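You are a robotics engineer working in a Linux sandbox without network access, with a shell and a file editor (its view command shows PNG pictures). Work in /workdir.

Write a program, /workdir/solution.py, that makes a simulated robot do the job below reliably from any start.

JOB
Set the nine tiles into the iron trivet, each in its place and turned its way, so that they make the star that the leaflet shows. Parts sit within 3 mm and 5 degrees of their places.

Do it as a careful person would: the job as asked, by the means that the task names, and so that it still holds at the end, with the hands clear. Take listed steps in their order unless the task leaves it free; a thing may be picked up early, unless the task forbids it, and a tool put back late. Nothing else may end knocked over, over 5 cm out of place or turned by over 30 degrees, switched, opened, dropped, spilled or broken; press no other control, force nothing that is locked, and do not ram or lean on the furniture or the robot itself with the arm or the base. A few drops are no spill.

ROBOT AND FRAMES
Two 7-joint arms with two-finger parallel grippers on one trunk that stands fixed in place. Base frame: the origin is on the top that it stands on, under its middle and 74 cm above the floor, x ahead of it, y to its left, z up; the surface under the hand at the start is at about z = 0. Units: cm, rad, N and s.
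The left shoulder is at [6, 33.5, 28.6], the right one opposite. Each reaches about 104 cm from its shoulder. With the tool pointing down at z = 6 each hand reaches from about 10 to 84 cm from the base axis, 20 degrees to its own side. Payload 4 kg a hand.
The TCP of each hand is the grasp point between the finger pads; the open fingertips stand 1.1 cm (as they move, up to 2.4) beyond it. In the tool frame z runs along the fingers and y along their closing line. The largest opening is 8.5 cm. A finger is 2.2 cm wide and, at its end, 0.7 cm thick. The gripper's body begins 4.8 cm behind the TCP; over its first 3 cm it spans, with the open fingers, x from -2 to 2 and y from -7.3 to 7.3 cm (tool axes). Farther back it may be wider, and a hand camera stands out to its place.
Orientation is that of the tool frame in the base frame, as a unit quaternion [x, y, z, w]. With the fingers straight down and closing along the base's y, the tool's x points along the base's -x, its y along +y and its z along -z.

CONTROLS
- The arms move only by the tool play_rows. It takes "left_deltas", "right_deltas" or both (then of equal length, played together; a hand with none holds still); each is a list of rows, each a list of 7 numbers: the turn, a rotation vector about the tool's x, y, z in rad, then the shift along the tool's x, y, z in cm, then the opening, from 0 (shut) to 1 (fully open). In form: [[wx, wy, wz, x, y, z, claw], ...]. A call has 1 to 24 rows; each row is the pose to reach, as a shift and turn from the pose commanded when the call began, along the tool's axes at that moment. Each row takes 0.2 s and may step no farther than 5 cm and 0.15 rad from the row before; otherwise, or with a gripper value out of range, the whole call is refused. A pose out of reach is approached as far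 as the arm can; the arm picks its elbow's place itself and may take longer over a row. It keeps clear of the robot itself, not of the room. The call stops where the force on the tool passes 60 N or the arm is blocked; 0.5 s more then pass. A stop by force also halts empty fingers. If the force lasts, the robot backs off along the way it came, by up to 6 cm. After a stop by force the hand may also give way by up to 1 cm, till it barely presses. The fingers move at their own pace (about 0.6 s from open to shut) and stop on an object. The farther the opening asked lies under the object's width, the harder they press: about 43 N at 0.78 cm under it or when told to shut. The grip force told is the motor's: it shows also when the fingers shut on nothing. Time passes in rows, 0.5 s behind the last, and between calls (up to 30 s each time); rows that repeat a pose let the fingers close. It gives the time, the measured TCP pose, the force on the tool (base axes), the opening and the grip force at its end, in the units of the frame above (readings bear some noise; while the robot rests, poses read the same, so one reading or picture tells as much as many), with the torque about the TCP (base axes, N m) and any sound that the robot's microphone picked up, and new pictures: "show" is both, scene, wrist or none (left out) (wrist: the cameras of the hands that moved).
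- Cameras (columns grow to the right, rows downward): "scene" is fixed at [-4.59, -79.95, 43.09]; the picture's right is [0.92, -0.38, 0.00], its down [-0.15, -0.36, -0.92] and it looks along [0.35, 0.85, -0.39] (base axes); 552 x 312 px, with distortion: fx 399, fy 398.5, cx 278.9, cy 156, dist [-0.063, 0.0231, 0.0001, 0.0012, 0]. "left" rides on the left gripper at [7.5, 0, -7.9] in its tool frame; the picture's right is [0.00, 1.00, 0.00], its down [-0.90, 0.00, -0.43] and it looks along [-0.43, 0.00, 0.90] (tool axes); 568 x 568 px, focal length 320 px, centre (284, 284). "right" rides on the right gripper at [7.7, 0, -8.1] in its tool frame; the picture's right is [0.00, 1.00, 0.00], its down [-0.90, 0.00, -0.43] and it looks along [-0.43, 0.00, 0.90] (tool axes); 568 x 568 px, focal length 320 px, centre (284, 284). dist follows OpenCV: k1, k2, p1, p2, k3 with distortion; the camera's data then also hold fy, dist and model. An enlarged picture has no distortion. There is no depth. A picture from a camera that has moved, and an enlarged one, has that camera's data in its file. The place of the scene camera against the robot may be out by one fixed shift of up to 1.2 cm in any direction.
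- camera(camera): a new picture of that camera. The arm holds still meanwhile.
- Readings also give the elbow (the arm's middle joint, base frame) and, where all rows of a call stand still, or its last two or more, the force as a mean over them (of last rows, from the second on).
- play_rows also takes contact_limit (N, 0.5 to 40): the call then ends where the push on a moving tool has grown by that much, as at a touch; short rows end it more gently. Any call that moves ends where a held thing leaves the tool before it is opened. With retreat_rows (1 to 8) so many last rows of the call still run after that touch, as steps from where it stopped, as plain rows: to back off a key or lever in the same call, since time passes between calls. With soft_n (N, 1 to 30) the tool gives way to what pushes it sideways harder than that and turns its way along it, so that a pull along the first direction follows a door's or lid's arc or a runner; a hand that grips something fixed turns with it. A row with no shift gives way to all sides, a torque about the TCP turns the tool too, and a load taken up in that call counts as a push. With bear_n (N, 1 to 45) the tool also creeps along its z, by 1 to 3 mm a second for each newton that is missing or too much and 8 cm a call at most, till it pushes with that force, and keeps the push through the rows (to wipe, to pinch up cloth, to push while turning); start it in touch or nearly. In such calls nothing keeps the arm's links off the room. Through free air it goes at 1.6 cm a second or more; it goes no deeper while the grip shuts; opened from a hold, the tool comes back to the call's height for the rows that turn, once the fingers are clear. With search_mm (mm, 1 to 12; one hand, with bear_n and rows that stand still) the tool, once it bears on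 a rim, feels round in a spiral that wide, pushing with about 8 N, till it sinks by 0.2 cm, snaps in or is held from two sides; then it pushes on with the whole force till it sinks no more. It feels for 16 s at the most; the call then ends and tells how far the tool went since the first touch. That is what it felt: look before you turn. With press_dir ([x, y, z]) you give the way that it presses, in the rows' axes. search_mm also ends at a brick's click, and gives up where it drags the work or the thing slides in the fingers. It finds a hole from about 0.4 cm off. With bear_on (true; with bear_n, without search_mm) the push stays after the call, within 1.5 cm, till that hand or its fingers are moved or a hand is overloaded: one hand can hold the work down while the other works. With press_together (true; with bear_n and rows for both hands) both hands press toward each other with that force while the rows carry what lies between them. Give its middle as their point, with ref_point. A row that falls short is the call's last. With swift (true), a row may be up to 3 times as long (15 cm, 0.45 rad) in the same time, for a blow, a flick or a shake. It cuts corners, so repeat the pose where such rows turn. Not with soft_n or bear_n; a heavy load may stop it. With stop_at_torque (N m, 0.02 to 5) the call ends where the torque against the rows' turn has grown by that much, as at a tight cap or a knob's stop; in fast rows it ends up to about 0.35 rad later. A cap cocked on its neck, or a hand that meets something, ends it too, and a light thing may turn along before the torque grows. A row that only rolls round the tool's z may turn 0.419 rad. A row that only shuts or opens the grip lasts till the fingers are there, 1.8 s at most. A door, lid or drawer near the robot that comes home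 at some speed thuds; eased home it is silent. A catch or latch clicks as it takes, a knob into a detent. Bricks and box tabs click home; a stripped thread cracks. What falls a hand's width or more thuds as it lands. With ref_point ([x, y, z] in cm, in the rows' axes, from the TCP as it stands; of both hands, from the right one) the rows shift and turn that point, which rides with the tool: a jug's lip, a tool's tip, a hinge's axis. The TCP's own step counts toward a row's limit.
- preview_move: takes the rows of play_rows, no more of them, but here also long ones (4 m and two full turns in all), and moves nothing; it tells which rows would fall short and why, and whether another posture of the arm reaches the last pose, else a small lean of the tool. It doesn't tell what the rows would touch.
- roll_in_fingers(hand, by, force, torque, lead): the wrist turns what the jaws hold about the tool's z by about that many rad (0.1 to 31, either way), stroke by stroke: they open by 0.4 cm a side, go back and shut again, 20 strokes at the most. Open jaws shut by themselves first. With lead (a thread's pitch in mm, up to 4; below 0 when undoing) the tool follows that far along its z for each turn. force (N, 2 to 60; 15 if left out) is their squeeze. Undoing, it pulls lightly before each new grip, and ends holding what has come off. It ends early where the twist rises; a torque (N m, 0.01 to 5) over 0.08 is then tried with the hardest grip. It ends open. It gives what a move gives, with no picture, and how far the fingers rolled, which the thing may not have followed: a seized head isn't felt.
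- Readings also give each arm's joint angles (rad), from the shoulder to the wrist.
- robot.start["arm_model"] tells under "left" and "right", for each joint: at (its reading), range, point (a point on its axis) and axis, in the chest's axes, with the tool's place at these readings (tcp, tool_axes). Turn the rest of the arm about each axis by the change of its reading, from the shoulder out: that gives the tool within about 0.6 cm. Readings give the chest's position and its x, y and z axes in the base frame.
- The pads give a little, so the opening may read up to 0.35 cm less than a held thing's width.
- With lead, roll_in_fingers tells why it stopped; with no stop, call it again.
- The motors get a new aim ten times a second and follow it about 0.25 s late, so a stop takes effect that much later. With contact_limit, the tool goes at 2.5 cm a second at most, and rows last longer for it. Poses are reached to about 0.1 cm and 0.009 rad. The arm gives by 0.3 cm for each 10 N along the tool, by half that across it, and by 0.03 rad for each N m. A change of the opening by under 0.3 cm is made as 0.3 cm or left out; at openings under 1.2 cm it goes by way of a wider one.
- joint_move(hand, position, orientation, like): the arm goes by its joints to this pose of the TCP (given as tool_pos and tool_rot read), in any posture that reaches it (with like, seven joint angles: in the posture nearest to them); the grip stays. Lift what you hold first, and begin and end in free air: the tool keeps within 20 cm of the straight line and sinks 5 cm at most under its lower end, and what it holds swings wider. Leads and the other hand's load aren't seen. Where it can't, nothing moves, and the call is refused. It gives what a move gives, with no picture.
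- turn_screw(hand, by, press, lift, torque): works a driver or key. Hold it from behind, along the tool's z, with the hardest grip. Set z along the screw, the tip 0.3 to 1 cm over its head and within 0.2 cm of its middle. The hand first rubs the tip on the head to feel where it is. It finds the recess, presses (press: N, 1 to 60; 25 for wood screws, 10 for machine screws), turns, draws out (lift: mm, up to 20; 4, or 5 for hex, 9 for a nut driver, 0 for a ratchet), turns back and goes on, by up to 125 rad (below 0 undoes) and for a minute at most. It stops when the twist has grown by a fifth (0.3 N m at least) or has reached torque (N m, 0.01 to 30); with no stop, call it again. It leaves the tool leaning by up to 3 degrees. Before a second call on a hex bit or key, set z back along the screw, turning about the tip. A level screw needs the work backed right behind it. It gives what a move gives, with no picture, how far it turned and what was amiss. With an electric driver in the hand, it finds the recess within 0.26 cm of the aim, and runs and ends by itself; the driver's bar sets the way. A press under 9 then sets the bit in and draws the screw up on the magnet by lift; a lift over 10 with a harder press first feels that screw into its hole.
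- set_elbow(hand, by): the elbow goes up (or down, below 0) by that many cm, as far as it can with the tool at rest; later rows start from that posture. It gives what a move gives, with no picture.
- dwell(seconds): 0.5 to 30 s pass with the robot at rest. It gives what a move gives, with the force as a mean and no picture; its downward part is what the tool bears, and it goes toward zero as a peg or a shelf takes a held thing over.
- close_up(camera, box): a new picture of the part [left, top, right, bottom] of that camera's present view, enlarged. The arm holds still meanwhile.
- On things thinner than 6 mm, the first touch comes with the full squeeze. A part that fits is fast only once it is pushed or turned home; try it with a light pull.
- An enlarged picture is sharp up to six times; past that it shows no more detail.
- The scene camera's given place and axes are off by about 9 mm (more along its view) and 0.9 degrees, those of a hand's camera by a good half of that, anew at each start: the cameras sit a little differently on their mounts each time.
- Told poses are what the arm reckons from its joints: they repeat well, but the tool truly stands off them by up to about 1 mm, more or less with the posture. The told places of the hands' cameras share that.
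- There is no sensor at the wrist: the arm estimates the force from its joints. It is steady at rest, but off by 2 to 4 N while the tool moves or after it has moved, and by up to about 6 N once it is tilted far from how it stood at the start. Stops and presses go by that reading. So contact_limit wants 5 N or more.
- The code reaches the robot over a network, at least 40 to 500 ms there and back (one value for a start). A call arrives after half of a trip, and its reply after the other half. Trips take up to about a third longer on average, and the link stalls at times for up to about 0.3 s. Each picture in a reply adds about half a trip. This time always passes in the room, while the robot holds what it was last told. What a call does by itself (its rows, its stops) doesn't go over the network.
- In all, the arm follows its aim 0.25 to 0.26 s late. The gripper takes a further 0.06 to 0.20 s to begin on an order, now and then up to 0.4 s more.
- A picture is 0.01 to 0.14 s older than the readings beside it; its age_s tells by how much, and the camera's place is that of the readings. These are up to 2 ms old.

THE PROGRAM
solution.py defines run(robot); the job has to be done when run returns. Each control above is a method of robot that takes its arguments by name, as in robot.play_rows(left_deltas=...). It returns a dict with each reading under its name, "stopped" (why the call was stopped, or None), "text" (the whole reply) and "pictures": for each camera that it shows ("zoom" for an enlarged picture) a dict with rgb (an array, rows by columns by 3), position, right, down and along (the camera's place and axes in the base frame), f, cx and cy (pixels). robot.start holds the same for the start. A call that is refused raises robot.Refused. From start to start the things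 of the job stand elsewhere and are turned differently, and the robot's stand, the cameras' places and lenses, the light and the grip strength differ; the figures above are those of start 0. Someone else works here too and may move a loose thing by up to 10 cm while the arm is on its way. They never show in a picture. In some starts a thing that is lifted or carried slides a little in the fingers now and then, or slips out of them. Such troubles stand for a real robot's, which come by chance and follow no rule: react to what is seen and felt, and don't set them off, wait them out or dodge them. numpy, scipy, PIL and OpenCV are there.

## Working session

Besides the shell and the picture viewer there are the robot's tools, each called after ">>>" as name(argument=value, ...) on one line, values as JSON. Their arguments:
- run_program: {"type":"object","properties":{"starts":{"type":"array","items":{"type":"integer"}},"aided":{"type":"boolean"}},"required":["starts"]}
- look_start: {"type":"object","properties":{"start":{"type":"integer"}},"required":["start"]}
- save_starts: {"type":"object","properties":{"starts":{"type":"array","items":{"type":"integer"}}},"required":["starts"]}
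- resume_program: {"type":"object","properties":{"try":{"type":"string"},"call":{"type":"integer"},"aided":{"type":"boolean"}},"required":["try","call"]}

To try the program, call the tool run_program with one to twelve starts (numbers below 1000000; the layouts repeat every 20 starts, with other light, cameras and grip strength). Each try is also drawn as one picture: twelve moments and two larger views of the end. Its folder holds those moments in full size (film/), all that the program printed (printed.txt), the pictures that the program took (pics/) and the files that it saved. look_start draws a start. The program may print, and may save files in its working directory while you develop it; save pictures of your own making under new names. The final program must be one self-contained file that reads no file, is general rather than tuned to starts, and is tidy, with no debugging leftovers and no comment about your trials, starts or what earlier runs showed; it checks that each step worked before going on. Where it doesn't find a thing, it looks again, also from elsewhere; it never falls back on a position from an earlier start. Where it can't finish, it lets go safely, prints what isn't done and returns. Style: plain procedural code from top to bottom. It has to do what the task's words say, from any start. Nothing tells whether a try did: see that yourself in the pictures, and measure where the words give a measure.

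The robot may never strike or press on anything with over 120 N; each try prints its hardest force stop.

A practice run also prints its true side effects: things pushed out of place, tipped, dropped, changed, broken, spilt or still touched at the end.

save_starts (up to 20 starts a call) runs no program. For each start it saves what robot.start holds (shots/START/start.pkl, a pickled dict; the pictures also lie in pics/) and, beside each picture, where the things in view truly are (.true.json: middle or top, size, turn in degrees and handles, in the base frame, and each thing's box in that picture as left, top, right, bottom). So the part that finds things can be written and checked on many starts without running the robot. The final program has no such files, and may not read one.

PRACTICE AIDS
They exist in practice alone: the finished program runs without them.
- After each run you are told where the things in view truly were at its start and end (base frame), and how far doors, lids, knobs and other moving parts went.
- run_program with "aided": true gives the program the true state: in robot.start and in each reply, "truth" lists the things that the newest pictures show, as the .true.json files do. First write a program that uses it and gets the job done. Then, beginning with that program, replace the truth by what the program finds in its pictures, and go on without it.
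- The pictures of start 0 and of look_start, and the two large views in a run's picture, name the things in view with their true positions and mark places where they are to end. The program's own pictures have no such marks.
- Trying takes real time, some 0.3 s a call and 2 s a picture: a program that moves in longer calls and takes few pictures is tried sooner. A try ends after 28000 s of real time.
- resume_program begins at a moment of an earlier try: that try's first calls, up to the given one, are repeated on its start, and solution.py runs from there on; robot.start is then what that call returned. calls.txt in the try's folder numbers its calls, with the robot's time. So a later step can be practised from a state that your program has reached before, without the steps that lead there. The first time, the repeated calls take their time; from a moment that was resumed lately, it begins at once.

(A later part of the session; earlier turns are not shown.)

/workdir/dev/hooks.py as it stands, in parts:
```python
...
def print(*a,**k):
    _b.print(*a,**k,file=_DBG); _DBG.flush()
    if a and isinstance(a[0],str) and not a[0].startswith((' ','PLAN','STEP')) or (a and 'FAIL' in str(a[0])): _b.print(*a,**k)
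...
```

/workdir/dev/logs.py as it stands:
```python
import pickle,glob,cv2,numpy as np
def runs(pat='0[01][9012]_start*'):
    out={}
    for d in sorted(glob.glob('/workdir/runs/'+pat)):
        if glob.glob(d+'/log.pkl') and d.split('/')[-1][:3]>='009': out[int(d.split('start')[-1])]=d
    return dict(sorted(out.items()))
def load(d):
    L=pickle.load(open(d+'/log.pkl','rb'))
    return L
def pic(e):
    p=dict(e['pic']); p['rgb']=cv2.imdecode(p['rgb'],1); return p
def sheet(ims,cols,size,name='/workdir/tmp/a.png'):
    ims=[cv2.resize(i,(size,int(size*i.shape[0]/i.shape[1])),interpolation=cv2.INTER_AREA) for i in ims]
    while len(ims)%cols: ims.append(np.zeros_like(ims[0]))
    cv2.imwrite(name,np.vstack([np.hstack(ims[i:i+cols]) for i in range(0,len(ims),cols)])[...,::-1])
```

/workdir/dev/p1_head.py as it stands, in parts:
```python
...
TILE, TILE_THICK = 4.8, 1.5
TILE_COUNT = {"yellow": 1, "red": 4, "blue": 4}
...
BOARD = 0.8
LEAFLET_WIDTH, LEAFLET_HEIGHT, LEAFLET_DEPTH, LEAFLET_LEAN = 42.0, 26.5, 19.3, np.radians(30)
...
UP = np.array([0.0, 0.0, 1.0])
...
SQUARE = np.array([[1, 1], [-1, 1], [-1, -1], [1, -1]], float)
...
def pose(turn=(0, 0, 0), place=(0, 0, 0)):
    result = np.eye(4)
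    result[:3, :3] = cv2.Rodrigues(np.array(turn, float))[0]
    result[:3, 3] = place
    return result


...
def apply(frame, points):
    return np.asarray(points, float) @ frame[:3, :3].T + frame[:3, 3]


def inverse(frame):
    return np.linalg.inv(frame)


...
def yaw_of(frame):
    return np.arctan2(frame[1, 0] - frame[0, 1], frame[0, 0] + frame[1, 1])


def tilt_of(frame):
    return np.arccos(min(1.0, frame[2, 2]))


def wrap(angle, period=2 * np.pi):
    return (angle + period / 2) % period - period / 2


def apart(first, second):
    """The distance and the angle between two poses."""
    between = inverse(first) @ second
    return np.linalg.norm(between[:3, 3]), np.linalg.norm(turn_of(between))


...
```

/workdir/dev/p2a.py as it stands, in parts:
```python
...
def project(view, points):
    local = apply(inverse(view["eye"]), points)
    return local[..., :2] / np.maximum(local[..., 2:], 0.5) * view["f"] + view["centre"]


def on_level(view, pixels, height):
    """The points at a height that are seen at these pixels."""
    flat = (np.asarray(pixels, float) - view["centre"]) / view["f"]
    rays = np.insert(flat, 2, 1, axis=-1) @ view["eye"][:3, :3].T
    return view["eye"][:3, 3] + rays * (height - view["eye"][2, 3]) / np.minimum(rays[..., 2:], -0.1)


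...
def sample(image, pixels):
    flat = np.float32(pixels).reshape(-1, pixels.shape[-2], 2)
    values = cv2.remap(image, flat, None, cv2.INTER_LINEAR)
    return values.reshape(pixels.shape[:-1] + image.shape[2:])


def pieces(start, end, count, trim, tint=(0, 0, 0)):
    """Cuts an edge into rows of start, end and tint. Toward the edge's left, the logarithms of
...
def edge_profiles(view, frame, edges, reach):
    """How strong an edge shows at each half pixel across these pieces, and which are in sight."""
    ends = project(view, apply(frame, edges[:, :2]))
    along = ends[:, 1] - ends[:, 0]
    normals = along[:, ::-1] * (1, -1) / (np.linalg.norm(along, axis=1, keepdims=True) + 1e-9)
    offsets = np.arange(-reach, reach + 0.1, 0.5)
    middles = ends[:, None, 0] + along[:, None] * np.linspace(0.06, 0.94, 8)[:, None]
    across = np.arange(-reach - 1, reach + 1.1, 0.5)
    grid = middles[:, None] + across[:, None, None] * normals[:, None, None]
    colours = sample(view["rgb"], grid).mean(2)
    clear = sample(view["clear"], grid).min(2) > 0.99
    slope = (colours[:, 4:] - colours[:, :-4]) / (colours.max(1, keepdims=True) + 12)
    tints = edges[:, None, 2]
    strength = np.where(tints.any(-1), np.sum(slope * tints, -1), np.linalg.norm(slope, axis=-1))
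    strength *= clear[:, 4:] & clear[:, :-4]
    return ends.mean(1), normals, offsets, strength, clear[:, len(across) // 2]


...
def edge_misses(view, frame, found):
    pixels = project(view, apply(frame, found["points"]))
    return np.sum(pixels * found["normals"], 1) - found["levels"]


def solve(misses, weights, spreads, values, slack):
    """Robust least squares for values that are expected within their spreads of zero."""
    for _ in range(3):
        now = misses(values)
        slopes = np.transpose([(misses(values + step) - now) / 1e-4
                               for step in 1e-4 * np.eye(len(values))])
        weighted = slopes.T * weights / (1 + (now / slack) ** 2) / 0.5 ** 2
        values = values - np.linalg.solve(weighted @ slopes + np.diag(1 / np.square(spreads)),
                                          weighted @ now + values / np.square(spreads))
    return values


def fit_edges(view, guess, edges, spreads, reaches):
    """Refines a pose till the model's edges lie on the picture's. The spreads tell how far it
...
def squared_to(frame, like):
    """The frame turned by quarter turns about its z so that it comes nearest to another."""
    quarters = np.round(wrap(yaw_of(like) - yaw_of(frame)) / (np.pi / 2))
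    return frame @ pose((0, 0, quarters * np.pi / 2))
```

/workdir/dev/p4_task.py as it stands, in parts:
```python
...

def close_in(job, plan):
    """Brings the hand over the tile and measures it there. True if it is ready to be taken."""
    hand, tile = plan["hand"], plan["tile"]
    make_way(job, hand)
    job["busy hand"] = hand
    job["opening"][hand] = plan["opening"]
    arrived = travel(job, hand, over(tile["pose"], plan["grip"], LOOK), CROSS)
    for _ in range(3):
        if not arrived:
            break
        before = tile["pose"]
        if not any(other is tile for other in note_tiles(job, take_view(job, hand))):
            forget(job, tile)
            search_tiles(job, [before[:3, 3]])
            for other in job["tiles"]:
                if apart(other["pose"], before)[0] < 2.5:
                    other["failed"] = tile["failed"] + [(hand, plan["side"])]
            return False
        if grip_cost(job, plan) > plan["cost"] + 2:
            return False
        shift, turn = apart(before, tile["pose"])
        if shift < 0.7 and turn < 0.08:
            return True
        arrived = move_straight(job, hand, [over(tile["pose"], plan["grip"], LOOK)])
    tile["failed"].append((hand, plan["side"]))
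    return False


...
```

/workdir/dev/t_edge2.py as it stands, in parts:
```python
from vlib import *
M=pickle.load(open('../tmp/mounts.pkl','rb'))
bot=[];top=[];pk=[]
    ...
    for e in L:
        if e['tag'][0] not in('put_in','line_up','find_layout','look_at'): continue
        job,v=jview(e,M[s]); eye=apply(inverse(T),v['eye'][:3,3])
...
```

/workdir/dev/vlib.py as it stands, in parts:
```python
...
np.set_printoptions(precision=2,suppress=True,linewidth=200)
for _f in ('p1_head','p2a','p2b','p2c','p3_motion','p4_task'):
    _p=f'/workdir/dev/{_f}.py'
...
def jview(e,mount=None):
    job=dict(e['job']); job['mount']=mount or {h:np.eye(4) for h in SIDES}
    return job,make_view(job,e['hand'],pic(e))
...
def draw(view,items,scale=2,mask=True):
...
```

```bash
cd /workdir/dev && cat > p2b.py <<'E'
# ---------------------------------------------------------------- seeing tiles

HUES = {"red": (1, -2, 1), "blue": (-1, 0, 1), "yellow": (-1, 2, -1)}
HUE_LEVELS = {"red": (0.1, 0.3, 0.7), "blue": (0.15, 0.35, 0.6),
              "yellow": (0.2, 0.3, 0.42, 0.56, 0.75, 1.0)}
TINTS = {"red": (1, -1, 0), "blue": (-1, 0, 1), "yellow": (0, 1, -1)}
FACE = 4.72


def hue(rgb, colour):
    """How much of a colour there is, whatever the brightness."""
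    return np.log(rgb + 10) @ np.float32(HUES[colour])


def coloured_part(colour):
    corners = SQUARE if colour == "yellow" else SQUARE[[0, 1, 3]]
    return np.c_[corners * FACE / 2, np.zeros(len(corners))]


def tile_edges(colour, whole=True):
    """The pieces of the edges round a tile's coloured part, and then round its white part."""
    corners = coloured_part(colour)
    edges = []
    for first, second in zip(corners, np.roll(corners, -1, axis=0)):
        edges += pieces(first, second, 4, 0.5, TINTS[colour])
    if whole and colour != "yellow":
        edges += pieces(corners[1], -corners[0], 4, 0.5) + pieces(-corners[0], corners[2], 4, 0.5)
    return np.array(edges)


def blob_corners(view, colour):
    """The corners of the patches of a colour that have the shape of a tile's coloured part."""
    strength = cv2.GaussianBlur(hue(view["rgb"], colour), (0, 0), 0.8)
    for level in HUE_LEVELS[colour]:
        mask = np.uint8((strength > level) & (view["clear"] > 0))
        mask = cv2.morphologyEx(mask, cv2.MORPH_OPEN, np.ones((3, 3), np.uint8))
        for contour in cv2.findContours(mask, cv2.RETR_EXTERNAL, cv2.CHAIN_APPROX_SIMPLE)[0]:
            area = cv2.contourArea(contour)
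            if area < 100:
                continue
            outline = np.float32(on_level(view, contour[:, 0], BOARD + TILE_THICK)[:, None, :2])
            if colour == "yellow":
                corners = cv2.boxPoints(cv2.minAreaRect(outline))
            else:
                corners = cv2.minEnclosingTriangle(outline * 20)[1][:, 0] / 20
            size = cv2.contourArea(corners, oriented=True)
            share = abs(size) / cv2.contourArea(np.float32(coloured_part(colour)[:, :2]))
            if 0.5 < share < 1.9 and cv2.contourArea(outline) > 0.75 * abs(size):
                yield corners if size > 0 else corners[::-1]


def tile_from_corners(view, colour, corners):
    """The pose of a level tile whose coloured part has these corners on the level of the boards."""
    model = coloured_part(colour) @ (1, 1j, 0)
    seen = corners @ (1, 1j)
    seen = np.roll(seen, -np.argmax(abs(np.roll(seen, 1) - np.roll(seen, -1))))
    turn, middle = np.polyfit(model, seen, 1)
    place = np.array([middle.real, middle.imag, BOARD + TILE_THICK])
    eye = view["eye"][:3, 3]
    return pose((0, 0, np.angle(turn)), eye + (place - eye) / np.clip(abs(turn), 0.93, 1.1))


def fit_tile(view, colour, guess):
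    """A tile's pose from a guess and the share of its edges that agree, or 0 if it isn't there."""
    scale = view["f"] / np.linalg.norm(guess[:3, 3] - view["eye"][:3, 3])
    reach = max(round(0.5 * scale), 4)
    spreads = (0.15, 0.15, 0.3, 1.0, 1.0, 0.8)
    frame, _ = fit_edges(view, guess, tile_edges(colour, False), spreads, (reach, 4))
    frame, found = fit_edges(view, frame, tile_edges(colour), spreads, (3, 3))
    sides = found["agree"][:4 * len(coloured_part(colour))].reshape(-1, 4).sum(1)
    if sides.min() < 2 or sides.mean() < 3 or not has_colours(view, colour, frame):
        return frame, 0
    return frame, np.mean(found["agree"] * found["weights"])


def has_colours(view, colour, frame):
    """Whether the picture shows a tile's colour where the pose has it, and only there."""
    corners = coloured_part(colour)
    inside = corners.mean(0) + 0.55 * (corners - corners.mean(0))
    outside = 1.45 * corners if colour == "yellow" else -inside
    inner, outer = (np.median(hue(sample(view["rgb"], project(view, apply(frame, points))), colour))
                    for points in (inside, outside))
    return inner > HUE_LEVELS[colour][0] - 0.05 and inner > outer + 0.15


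def on_leaflet(job, view, point):
    """Whether the line of sight to a point passes through the leaflet."""
    sheet = inverse(job["leaflet"] @ pose((0, LEAFLET_LEAN, 0)))
    eye, end = apply(sheet, view["eye"][:3, 3]), apply(sheet, point)
    share = eye[0] / (eye[0] - end[0])
    _, across, up = eye + share * (end - eye)
    return 0 < share < 1.3 and abs(across) < LEAFLET_WIDTH / 2 and 0 < up < 31


def find_tiles(job, view):
    """The colours and poses of the tiles that a view shows."""
    fits = []
    for colour in TILE_COUNT:
        for corners in blob_corners(view, colour):
            frame, quality = fit_tile(view, colour, tile_from_corners(view, colour, corners))
            if (quality and 0.3 < frame[2, 3] < 5.5 and tilt_of(frame) < 0.8
                    and not on_leaflet(job, view, frame[:3, 3])):
                fits.append((quality, colour, frame))
    tiles = []
    for _, colour, frame in sorted(fits, key=lambda fit: -fit[0]):
        if all(apart(frame, other)[0] > 1.4 for _, other in tiles):
            tiles.append((colour, frame))
    return tiles


E
cat >> vlib.py <<'E'
_B={}
def true_tiles(truth):
    out=[]
    _B.update({t['name']:t for t in truth if 'board' in t['name']})
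    for t in truth:
        if not t['name'].endswith(' tile'): continue
        c=np.array(t['centre']); T=pose((0,0,np.radians(t['yaw']+180)))
        if t['tilt']>3 and _B and c[2]<1.75:
            b=min(_B.values(),key=lambda b:np.linalg.norm(c-b['centre'])); B=pose((0,0,np.radians(b['yaw'])),b['centre'])
            l=apply(inverse(B),c)[:2]; k=np.argmax(abs(l)-np.array(b['size'][:2])/2); d=B[:3,k]*np.sign(l[k])
            T=pose(np.cross(UP,d)*np.radians(t['tilt']))@T
        T[:3,3]=c+T[:3,2]*.75
        if t['tilt']<1 and abs(c[2]-1.6)<.01: T[2,3]=2.3
        if t['tilt']<1 and abs(c[2]-1.9)<.01: T[2,3]=2.6
        out.append(dict(colour={'ce':'yellow','st':'red','co':'blue'}[t['name'][:2]],pose=T,centre=c,tilt=t['tilt']))
    return out
E
cat > t_tile.py <<'E'
from vlib import *
import time
M=pickle.load(open('../tmp/mounts.pkl','rb'))
E={'close':[], 'far':[],'mid':[]}; bad=[]; t0=time.time(); n=0; miss={'far':0,'mid':0,'close':0}; fp=[]
for s,d in runs().items():
    L=load(d)
    for i,e in enumerate(L):
        if e['tag'][0] not in('close_in','find_layout','look_at'): continue
        kind={'close_in':'close','find_layout':'far'}.get(e['tag'][0],'mid')
        job,v=jview(e,M[s]); job['leaflet']=L[-1]['job']['leaflet']; n+=1
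        F=find_tiles(job,v); TT=true_tiles(e['truth']); used=set()
        for t in TT:
            P=project(v,apply(t['pose'],np.c_[SQUARE*2.4,np.zeros(4)])); vis=sample(v['clear'],P).min()>.99
            m=[k for k,(c,f) in enumerate(F) if c==t['colour'] and apart(f,t['pose'])[0]<2]
            used|=set(m)
            target=kind=='close' and np.linalg.norm((t['pose']-v['tool'])[:2,3])<3.5
            k2=kind if kind!='close' or target else 'mid'
            if m:
                f=F[m[0]][1]; f=squared_to(f,t['pose']) if t['colour']=='yellow' else f
                err=np.r_[(f-t['pose'])[:3,3],np.degrees(wrap(yaw_of(f)-yaw_of(t['pose']))),np.degrees(tilt_of(f))-t['tilt']]
                E[k2].append(np.r_[err,'yrb'.index(t['colour'][0])])
                if target and (abs(err[:3]).max()>.3 or abs(err[4])>3.5): print('off',s,i,t['colour'],err,t['tilt']); bad.append((v,t['pose'],f,t['colour'],f'{s}.{i}'))
            elif vis:
                miss[k2]+=1
                if k2!='mid' or 'mid' in sys.argv: bad.append((v,t['pose'],None,t['colour'],f'{s}.{i}'))
        for k,(c,f) in enumerate(F):
            if k not in used: print('FP',s,i,c,f[:3,3]); bad.append((v,f,f,c,f'FP{s}.{i}'))
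print('time per view',(time.time()-t0)/n,'missed',miss)
for k,x in E.items():
    x=np.array(x)
    for c in range(3):
        y=x[x[:,5]==c,:5]; print(k,'yrb'[c],len(y),'mean',y.mean(0),'sd',y.std(0),'max',abs(y).max(0))
ims=[]
for v,T,f,c,name in bad[:96]:
    im=draw(v,[] if f is None else [(f,tile_edges(c),None)],2,False); p=project(v,T[:3,3])*2; r=int(2*4.5*v['f']/np.linalg.norm(T[:3,3]-v['eye'][:3,3]))
    im=cv2.resize(cv2.getRectSubPix(im,(2*r,2*r),tuple(map(float,p))),(200,200)); cv2.putText(im,name,(2,18),0,.6,(0,160,0),2); ims.append(im)
if ims: sheet(ims,10,200)
E
python t_tile.py
```

```text
FP 0 1 red [32.48 13.56  4.13]
FP 0 2 yellow [ 28.55 -18.4    3.65]
off 0 22 blue [-0.03 -0.04  0.3   0.35  0.5 ] 10
FP 1 0 blue [ 38.5  -13.9    4.22]
FP 2 3 red [32.85 18.86  0.81]
FP 2 3 blue [21.3  22.29  0.37]
off 3 24 blue [ 0.03 -0.04  0.14 -2.2   3.91] 0
FP 4 1 yellow [ 31.26 -27.54   4.82]
off 6 9 red [ 0.13  0.08  0.24 -0.61  6.67] 0
off 6 15 red [-0.09  0.22  0.56 -0.89 11.81] 0
FP 7 0 red [ 37.74 -17.29   3.98]
FP 7 1 red [31.11 13.87  4.1 ]
off 7 12 red [-0.13 -0.24 -0.44  1.7   4.57] 0
off 7 24 blue [0.07 0.04 0.09 1.85 3.76] 0
FP 8 24 blue [ 28.4  -34.16   1.49]
off 9 19 red [ 0.07 -0.05  0.19 -0.17  4.26] 0
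FP 10 0 blue [ 58.06 -24.64   0.9 ]
FP 12 0 red [ 39.85 -18.52   0.64]
FP 12 27 blue [31.17 29.82  0.52]
FP 12 28 red [25.53 -6.03  4.55]
FP 12 28 red [31.99  0.14  4.39]
FP 12 29 red [31.59  0.38  5.08]
FP 12 29 red [25.34 -5.78  4.99]
FP 12 30 red [32.89  0.08  5.06]
FP 12 30 red [26.79  6.09  4.95]
off 13 23 blue [-0.08  0.01  0.3   1.26  2.54] 0
FP 14 0 blue [ 38.15 -22.51   0.43]
off 14 19 red [-0.02  0.12  0.46  0.06  1.63] 0
off 14 22 blue [ 0.01 -0.01  0.35  0.68  3.36] 0
FP 15 0 blue [ 37.54 -18.28   0.69]
FP 15 9 blue [ 22.32 -40.4    0.49]
off 17 30 blue [-0.11  0.38 -0.58  1.42  4.62] 0
FP 18 4 red [ 41.32 -31.81   0.7 ]
off 18 21 blue [-0.01  0.11  0.31 -0.34  1.57] 0
off 18 24 blue [-0.03  0.07  0.34  0.45  1.08] 0
off 18 27 blue [ 0.16 -0.08  0.32 -1.04  2.01] 0
FP 19 1 red [28.1  13.79  3.98]
time per view 0.05435646623373032 missed {'far': 29, 'mid': 20, 'close': 6}
close y 22 mean [ 0.01 -0.1  -0.04  0.15  1.67] sd [0.06 0.11 0.09 0.44 0.67] max [0.17 0.29 0.16 1.3  3.09]
close r 84 mean [0.03 0.   0.16 0.15 1.18] sd [0.06 0.07 0.11 0.55 1.61] max [ 0.16  0.24  0.56  1.7  11.81]
close b 72 mean [0.03 0.01 0.17 0.1  1.18] sd [0.07 0.08 0.12 0.69 1.21] max [0.2  0.38 0.58 2.2  4.62]
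far y 8 mean [-0.01  0.05  0.77 -0.82  9.7 ] sd [0.19 0.3  0.91 0.77 5.75] max [ 0.4   0.61  1.72  2.21 19.01]
far r 79 mean [ 0.02  0.01  0.53 -0.04  3.46] sd [0.17 0.3  0.49 0.56 2.58] max [ 0.53  1.13  1.54  3.06 12.33]
far b 91 mean [ 0.07 -0.01  0.13 -0.11  1.81] sd [0.21 0.22 0.44 0.53 2.44] max [1.08 0.77 1.25 1.61 8.17]
mid y 20 mean [-0.03  0.11  0.12 -0.26  3.68] sd [0.25 0.41 0.57 1.32 4.73] max [ 0.88  1.42  1.65  4.1  18.24]
mid r 112 mean [-0.02 -0.03  0.18 -0.04  1.3 ] sd [0.18 0.35 0.37 0.77 1.67] max [ 0.88  1.43  1.44  3.22 10.08]
mid b 152 mean [ 0.03 -0.01  0.18  0.04  0.94] sd [0.11 0.23 0.21 0.54 1.01] max [0.45 1.44 1.31 2.43 5.73]
```

View /workdir/tmp/a.png

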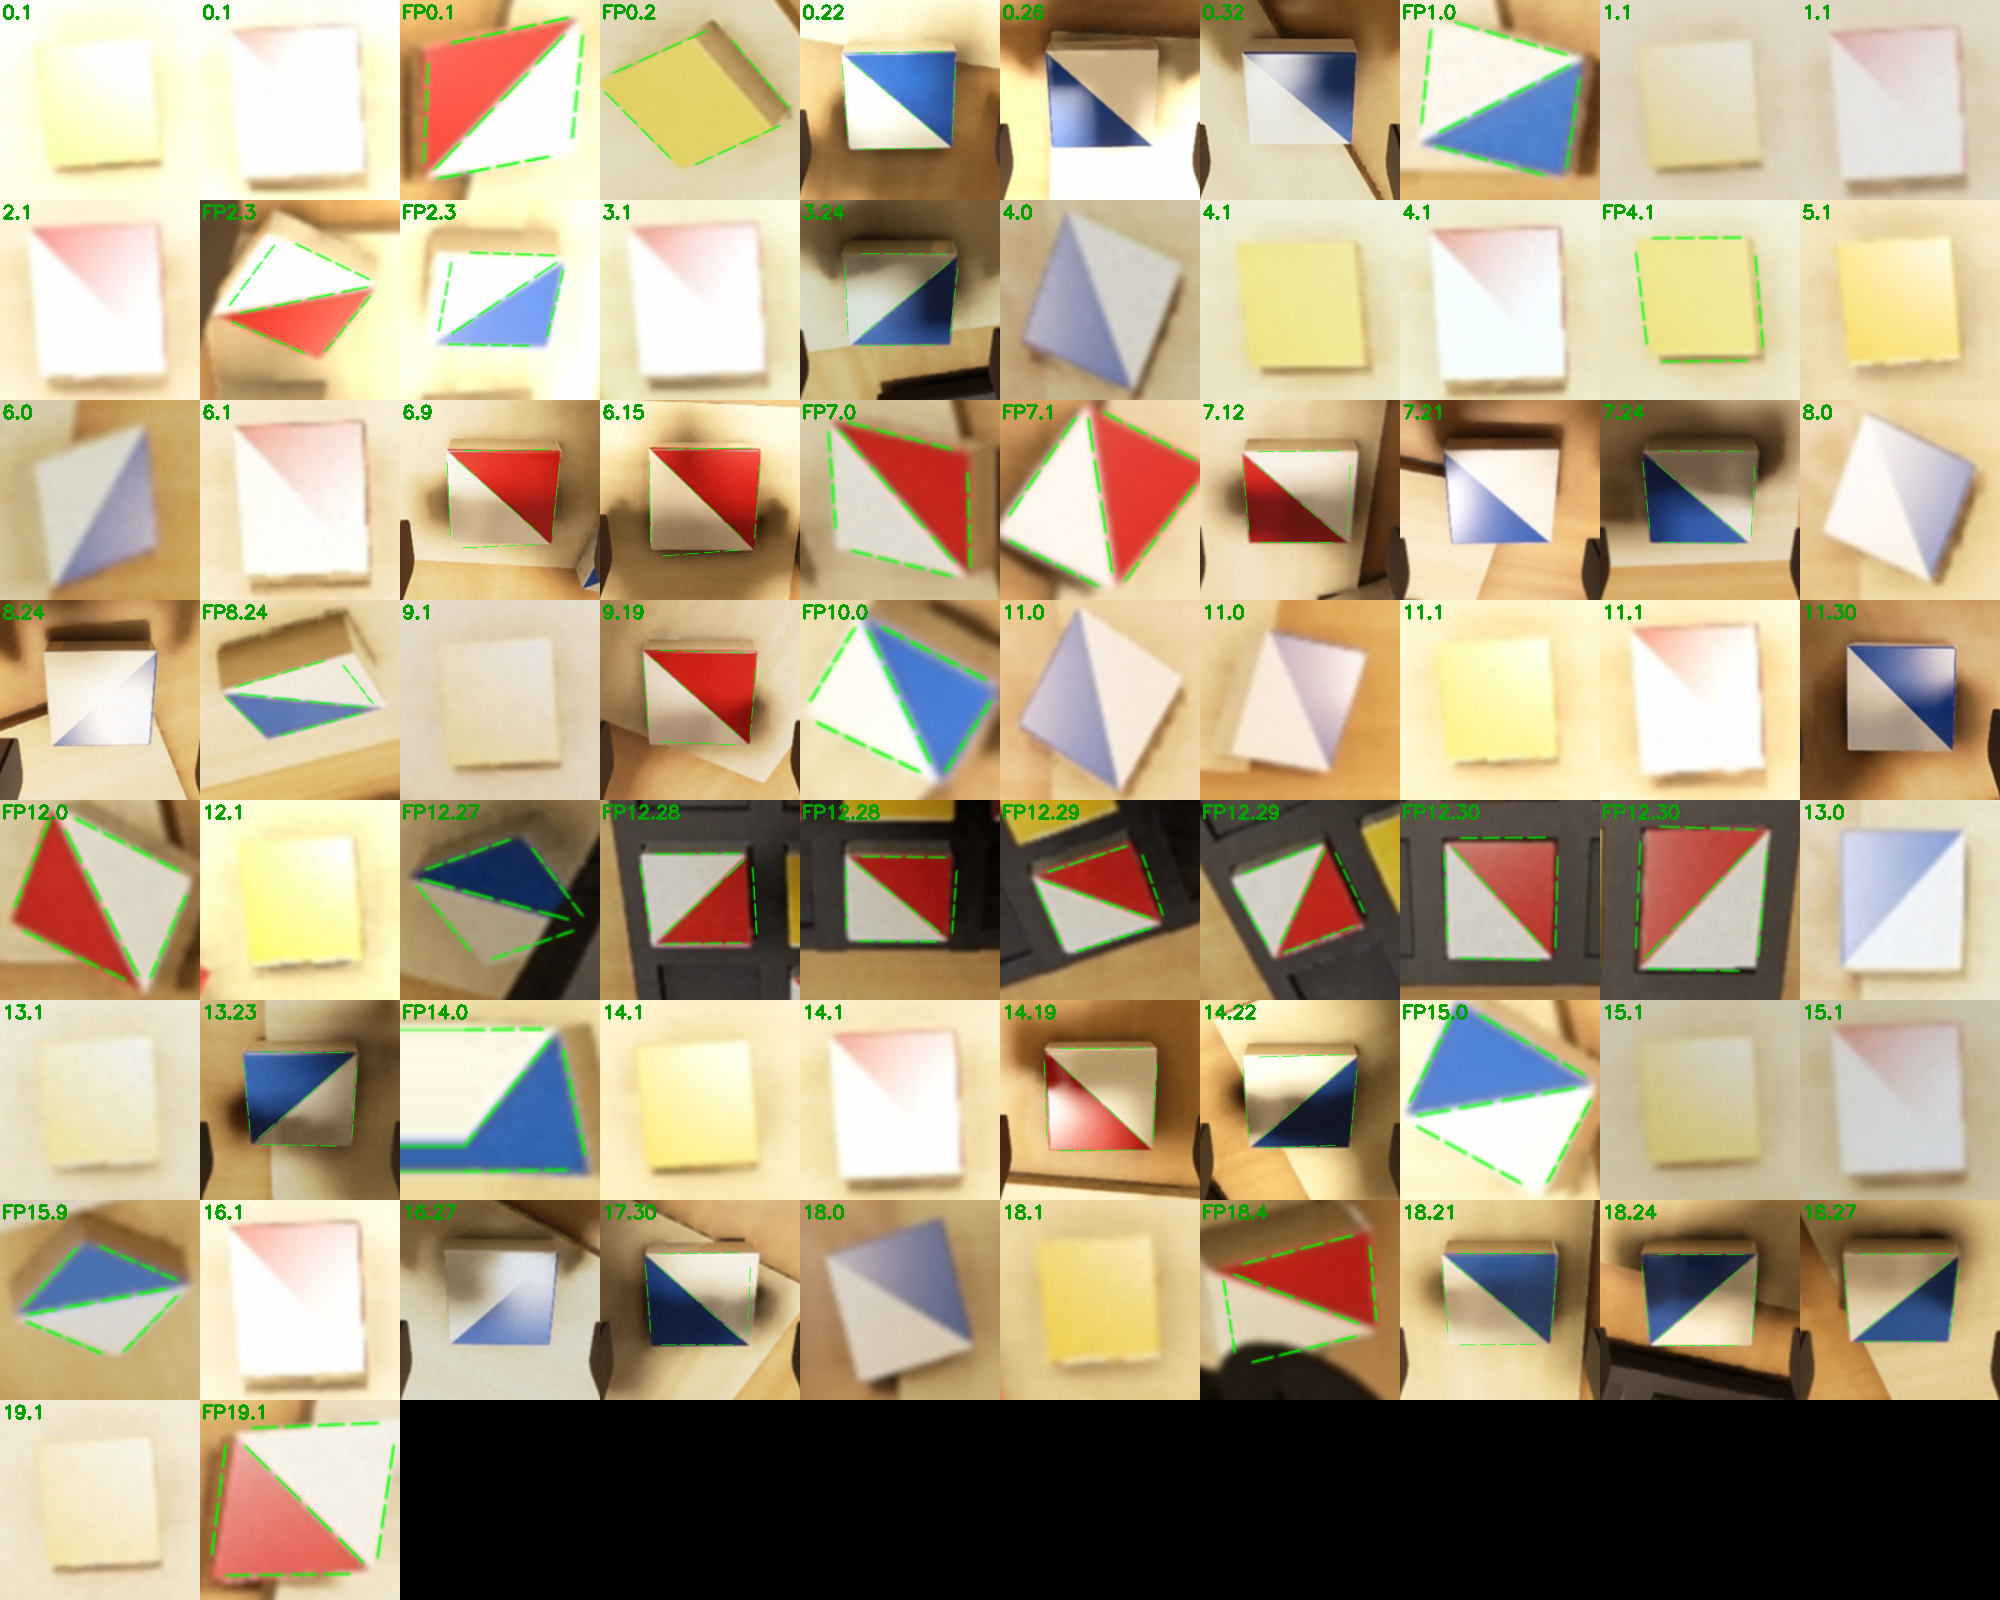

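```bash
cd /workdir/dev && python - <<'E'
s=open('p2a.py').read()
s=s.replace("""    colours = sample(view["rgb"], grid).mean(2)
""","""    colours = sample(view["rgb"], grid).mean(2)
    colours = (colours / (colours.max((1, 2), keepdims=True) + 12)) ** GAMMA
""")
s=s.replace("slope = (colours[:, 4:] - colours[:, :-4]) / (colours.max(1, keepdims=True) + 12)","slope = colours[:, 4:] - colours[:, :-4]")
s=s.replace("/ 0.5 ** 2","/ 0.8 ** 2")
open('p2a.py','w').write(s)
s=open('vlib.py').read()
s=s.replace("for _f in","GAMMA=float(os.environ.get('G',1))\nfor _f in")
open('vlib.py','w').write(s)
E
cat > t_bias.py <<'E'
from vlib import *
M=pickle.load(open('../tmp/mounts.pkl','rb'))
from collections import defaultdict
data=[]
for s,d in runs().items():
    L=load(d)
    for i,e in enumerate(L):
        if e['tag'][0] not in('close_in','find_layout','put_in'): continue
        job,v=jview(e,M[s])
        for t in true_tiles(e['truth']):
            P=project(v,apply(t['pose'],np.c_[SQUARE*2.4,np.zeros(4)]))
            if t['tilt']>1 or sample(v['clear'],P).min()<.99 or abs(t['pose'][2,3]-2.45)>.2: continue
            if e['tag'][0]!='find_layout' and np.linalg.norm((t['pose']-v['tool'])[:2,3])>3.5: continue
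            ed=tile_edges(t['colour']); row={}
            for GAMMA in (1,1.5,2.2):
                f,found=fit_edges(v,t['pose'],ed,(1e-4,1e-4,.1,1,1,1e-4),(5,3,3))
                m=-edge_misses(v,f,found); w=found['weights']
                row[GAMMA]=[np.median(m[k:k+4]) if w[k:k+4].mean()>.4 else np.nan for k in range(0,len(m),4)]
            eye=apply(inverse(t['pose']),v['eye'][:3,3]); mid=ed[:,:2].mean(1).reshape(-1,4,3).mean(1)
            facing=[(eye[:2]@p[:2]/max(np.linalg.norm(p[:2]),1e-6)>2.6) for p in mid]
            data.append((e['tag'][0],t['colour'],row,facing,(f-t['pose'])[:2,3]@v['tool'][:2,0]))
for tag in ('close_in','put_in','find_layout'):
  for c in TILE_COUNT:
    D=[d for d in data if d[0]==tag and d[1]==c]
    if not D: continue
    for G in (1,1.5,2.2):
        A=np.array([d[2][G] for d in D]); F=np.array([d[3] for d in D]); out=f'{tag:12s}{c:7s}G{G:3}: '
        groups={'col':[0,1,2,3]} if c=='yellow' else {'col':[0,2],'diag':[1],'white':[3,4]}
        for g,ix in groups.items():
            for fc in (0,1):
                x=A[:,ix][F[:,ix]==fc]; x=x[~np.isnan(x)]
                if len(x)>3: out+=f' {g}{"F" if fc else ""} {np.mean(x):+.2f}±{np.std(x):.2f}'
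        print(out,'  dx %.3f'%np.mean([d[4] for d in D]))
E
python t_bias.py 2>&1 | grep -v Warn
```

```text
close_in    yellow G  1:  col -0.46±0.32 colF -0.04±1.01   dx -0.042
close_in    yellow G1.5:  col -0.46±0.32 colF -0.04±1.01   dx -0.042
close_in    yellow G2.2:  col -0.46±0.32 colF -0.04±1.01   dx -0.042
close_in    red    G  1:  col -0.31±0.32 colF -0.42±0.28 diag +0.39±0.47 white -0.94±0.42 whiteF -0.76±0.37   dx -0.044
close_in    red    G1.5:  col -0.31±0.32 colF -0.42±0.28 diag +0.39±0.47 white -0.94±0.42 whiteF -0.76±0.37   dx -0.044
close_in    red    G2.2:  col -0.31±0.32 colF -0.42±0.28 diag +0.39±0.47 white -0.94±0.42 whiteF -0.76±0.37   dx -0.044
close_in    blue   G  1:  col -0.47±0.39 colF -0.49±0.19 diag +0.10±0.38 white -0.88±0.40 whiteF -0.92±0.64   dx -0.059
close_in    blue   G1.5:  col -0.47±0.39 colF -0.49±0.19 diag +0.10±0.38 white -0.88±0.40 whiteF -0.92±0.64   dx -0.059
close_in    blue   G2.2:  col -0.47±0.39 colF -0.49±0.19 diag +0.10±0.38 white -0.88±0.40 whiteF -0.92±0.64   dx -0.059
put_in      yellow G  1:  col -1.12±0.50 colF -0.46±0.12   dx -0.019
put_in      yellow G1.5:  col -1.12±0.50 colF -0.46±0.12   dx -0.019
put_in      yellow G2.2:  col -1.12±0.50 colF -0.46±0.12   dx -0.019
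put_in      red    G  1:  col -0.65±0.41 colF -0.56±0.30 diag +0.12±0.13 white -1.53±0.65 whiteF -1.50±0.44   dx -0.055
put_in      red    G1.5:  col -0.65±0.41 colF -0.56±0.30 diag +0.12±0.13 white -1.53±0.65 whiteF -1.50±0.44   dx -0.055
put_in      red    G2.2:  col -0.65±0.41 colF -0.56±0.30 diag +0.12±0.13 white -1.53±0.65 whiteF -1.50±0.44   dx -0.055
put_in      blue   G  1:  col -0.56±0.36 colF -0.50±0.23 diag +0.17±0.23 white -1.14±0.48 whiteF -1.61±0.55   dx -0.051
put_in      blue   G1.5:  col -0.56±0.36 colF -0.50±0.23 diag +0.17±0.23 white -1.14±0.48 whiteF -1.61±0.55   dx -0.051
put_in      blue   G2.2:  col -0.56±0.36 colF -0.50±0.23 diag +0.17±0.23 white -1.14±0.48 whiteF -1.61±0.55   dx -0.051
find_layout yellow G  1:  col -0.14±0.22 colF -0.48±0.67   dx -0.046
find_layout yellow G1.5:  col -0.14±0.22 colF -0.48±0.67   dx -0.046
find_layout yellow G2.2:  col -0.14±0.22 colF -0.48±0.67   dx -0.046
find_layout red    G  1:  col -0.09±0.40 colF +0.11±0.24 diag +0.57±0.20 white -0.20±0.15 whiteF -0.33±0.15   dx -0.064
find_layout red    G1.5:  col -0.09±0.40 colF +0.11±0.24 diag +0.57±0.20 white -0.20±0.15 whiteF -0.33±0.15   dx -0.064
find_layout red    G2.2:  col -0.09±0.40 colF +0.11±0.24 diag +0.57±0.20 white -0.20±0.15 whiteF -0.33±0.15   dx -0.064
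find_layout blue   G  1:  col -0.06±0.12 colF -0.04±0.11 diag +0.44±0.21 white -0.31±0.13 whiteF -0.40±0.16   dx -0.058
find_layout blue   G1.5:  col -0.06±0.12 colF -0.04±0.11 diag +0.44±0.21 white -0.31±0.13 whiteF -0.40±0.16   dx -0.058
find_layout blue   G2.2:  col -0.06±0.12 colF -0.04±0.11 diag +0.44±0.21 white -0.31±0.13 whiteF -0.40±0.16   dx -0.058
```

```bash
cd /workdir/dev && sed -i 's/FACE = 4.72/FACE = 4.8/' p2b.py && sed -i 's/^                f,found=fit_edges/                import vlib; vlib.GAMMA=GAMMA\n                f,found=fit_edges/' t_bias.py && python t_bias.py 2>&1 | grep -v Warn
```

```text
close_in    yellow G  1:  col +0.28±0.22 colF +0.16±0.41   dx -0.063
close_in    yellow G1.5:  col -0.07±0.28 colF -0.04±0.61   dx -0.063
close_in    yellow G2.2:  col -0.23±0.46 colF -0.20±0.30   dx -0.063
close_in    red    G  1:  col +0.37±0.34 colF +0.07±0.13 diag +0.53±0.46 white +0.01±0.24 whiteF -0.04±0.17   dx -0.059
close_in    red    G1.5:  col -0.04±0.33 colF -0.26±0.39 diag -0.20±0.41 white +0.01±0.28 whiteF -0.00±0.29   dx -0.059
close_in    red    G2.2:  col -0.43±0.42 colF -0.57±0.72 diag -0.84±0.53 white +0.08±0.43 whiteF +0.06±0.26   dx -0.059
close_in    blue   G  1:  col +0.22±0.29 colF +0.03±0.12 diag +0.32±0.47 white +0.03±0.27 whiteF -0.09±0.29   dx -0.065
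close_in    blue   G1.5:  col +0.00±0.25 colF -0.22±0.12 diag -0.20±0.42 white +0.07±0.25 whiteF -0.03±0.38   dx -0.065
close_in    blue   G2.2:  col -0.17±0.27 colF -0.36±0.17 diag -0.62±0.48 white +0.07±0.22 whiteF +0.06±0.38   dx -0.065
put_in      yellow G  1:  col -0.24±0.28 colF -0.19±0.21   dx -0.046
put_in      yellow G1.5:  col -0.11±0.22 colF -0.11±0.17   dx -0.046
put_in      yellow G2.2:  col +0.05±0.22 colF +0.02±0.19   dx -0.046
put_in      red    G  1:  col -0.14±0.17 colF -0.13±0.34 diag +0.44±0.30 white -0.45±0.30 whiteF -0.61±0.33   dx -0.050
put_in      red    G1.5:  col -0.23±0.18 colF -0.45±0.26 diag -0.20±0.36 white -0.12±0.22 whiteF -0.22±0.23   dx -0.050
put_in      red    G2.2:  col -0.15±0.19 colF -0.43±0.38 diag -0.83±0.51 white +0.11±0.23 whiteF +0.11±0.18   dx -0.050
put_in      blue   G  1:  col +0.03±0.25 colF -0.01±0.19 diag +0.48±0.38 white -0.21±0.27 whiteF -0.50±0.31   dx -0.055
put_in      blue   G1.5:  col +0.03±0.23 colF -0.11±0.20 diag +0.01±0.32 white +0.03±0.25 whiteF -0.21±0.21   dx -0.055
put_in      blue   G2.2:  col +0.07±0.23 colF -0.12±0.22 diag -0.33±0.33 white +0.27±0.26 whiteF +0.04±0.19   dx -0.055
find_layout yellow G  1:  col +0.03±0.25 colF -0.07±0.59   dx -0.029
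find_layout yellow G1.5:  col +0.01±0.17 colF -0.01±0.25   dx -0.029
find_layout yellow G2.2:  col +0.05±0.13 colF +0.01±0.37   dx -0.029
find_layout red    G  1:  col +0.26±0.34 colF +0.47±0.27 diag +0.54±0.21 white +0.06±0.13 whiteF -0.02±0.11   dx -0.051
find_layout red    G1.5:  col -0.00±0.20 colF +0.08±0.20 diag +0.02±0.21 white +0.07±0.16 whiteF -0.04±0.13   dx -0.051
find_layout red    G2.2:  col -0.31±0.17 colF -0.28±0.23 diag -0.53±0.36 white +0.04±0.15 whiteF -0.06±0.12   dx -0.051
find_layout blue   G  1:  col +0.25±0.14 colF +0.27±0.12 diag +0.45±0.23 white +0.01±0.12 whiteF -0.06±0.13   dx -0.052
find_layout blue   G1.5:  col +0.09±0.10 colF +0.10±0.10 diag +0.05±0.19 white +0.09±0.13 whiteF -0.01±0.13   dx -0.052
find_layout blue   G2.2:  col -0.09±0.11 colF -0.06±0.13 diag -0.37±0.24 white +0.18±0.14 whiteF +0.06±0.11   dx -0.052
```

```bash
cd /workdir/dev && grep -h "held: off" ../runs/0{09,10,11,12}*/dbg.txt ../runs/009*/printed.txt 2>/dev/null| python -c "
import sys,re,numpy as np
A=np.array([[float(x) for x in re.findall(r'-?\d+\.?\d*',l)] for l in sys.stdin]); print(len(A)); print(A[(abs(A[:,:3]).max(1)>.17)|(A[:,3]>2)])"
cat > t_moved.py <<'E'
from vlib import *
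ims=[]
for s,d in runs().items():
    L=load(d); last={}; out=[]
    for i,e in enumerate(L):
        for t in e['truth']:
            if t['name'].endswith(' tile'): continue
            c=np.array(t['centre'])
            if t['name'] in last and np.linalg.norm(c-last[t['name']])>.25: out.append((i,t['name'],c-last[t['name']]))
            last[t['name']]=c
        if e['tag'][0]=='close_in':
            p=e['plan']['tile']['pose'][:3,3]
            if min(np.linalg.norm((t['pose'][:3,3]-p)[:2]) for t in true_tiles(e['truth']))>.5: out.append((i,'target',e['plan']['tile']['colour'],p))
    print(s,out)
M=pickle.load(open('../tmp/mounts.pkl','rb'))
for s in (0,3,8,13):
    L=load(runs()[s]); job,v=jview(L[1],M[s]); Lf=L[-1]['job']['leaflet']@pose((0,LEAFLET_LEAN,0))
    y,z=np.meshgrid(np.arange(23,-23,-.05),np.arange(20,-1,-.05))
    im=np.uint8(sample(v['rgb'],project(v,apply(Lf,np.dstack([0*y,y,z])))))
    for yy in (21,-21,-15): cv2.line(im,(int((23-yy)*20),0),(int((23-yy)*20),420),(0,255,0))
    for zz in (0,7): cv2.line(im,(0,int((20-zz)*20)),(920,int((20-zz)*20)),(0,255,0))
    ims.append(im)
sheet(ims,2,920)
E
python t_moved.py
```

```text
189
[[-1.0e-02  5.0e-02  1.8e-01  0.0e+00]
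 [-2.0e-02 -2.0e-02  5.9e-01  1.1e+01]
 [ 2.0e-02  4.0e-02  4.0e-02  1.0e+01]
 [-0.0e+00 -6.0e-02  6.2e-01  1.1e+01]
 [ 0.0e+00  0.0e+00  7.0e-02  1.0e+01]
 [-1.0e-02  4.0e-02  6.7e-01  1.0e+01]
 [ 7.0e-02 -3.0e-02 -2.0e-02  1.0e+01]
 [-7.0e-02 -4.0e-02  2.7e-01  0.0e+00]
 [-0.0e+00  4.0e-02  5.9e-01  0.0e+00]
 [-4.0e-02  1.0e-02  6.5e-01  1.0e+00]
 [ 2.0e-01  1.0e-01 -6.0e-02  0.0e+00]
 [ 2.2e-01  8.0e-02 -1.4e-01  0.0e+00]
 [-2.2e-01 -4.0e-02  8.0e-02  0.0e+00]
 [ 8.0e-02 -4.0e-02  4.3e-01  0.0e+00]
 [ 3.0e-02  3.0e-02  5.8e-01  4.0e+00]
 [-4.0e-02 -5.0e-02  4.0e-02  4.0e+00]
 [ 7.0e-02 -3.0e-02  2.8e-01  1.0e+00]
 [-2.7e-01 -6.0e-02  1.0e-02  0.0e+00]
 [ 5.0e-02  1.0e-02  1.9e-01  0.0e+00]
 [ 2.3e-01 -5.0e-02  8.0e-02  0.0e+00]
 [-2.2e-01 -0.0e+00  2.0e-02  0.0e+00]]
0 [(12, 'target', 'red', array([ 36.7 , -28.8 ,   2.35]))]
1 []
2 []
3 []
4 []
5 []
6 []
7 []
8 []
9 []
10 []
11 []
12 []
13 []
14 [(18, 'target', 'red', array([29.8 , 35.76,  2.03]))]
15 []
16 []
17 []
18 []
19 []
```

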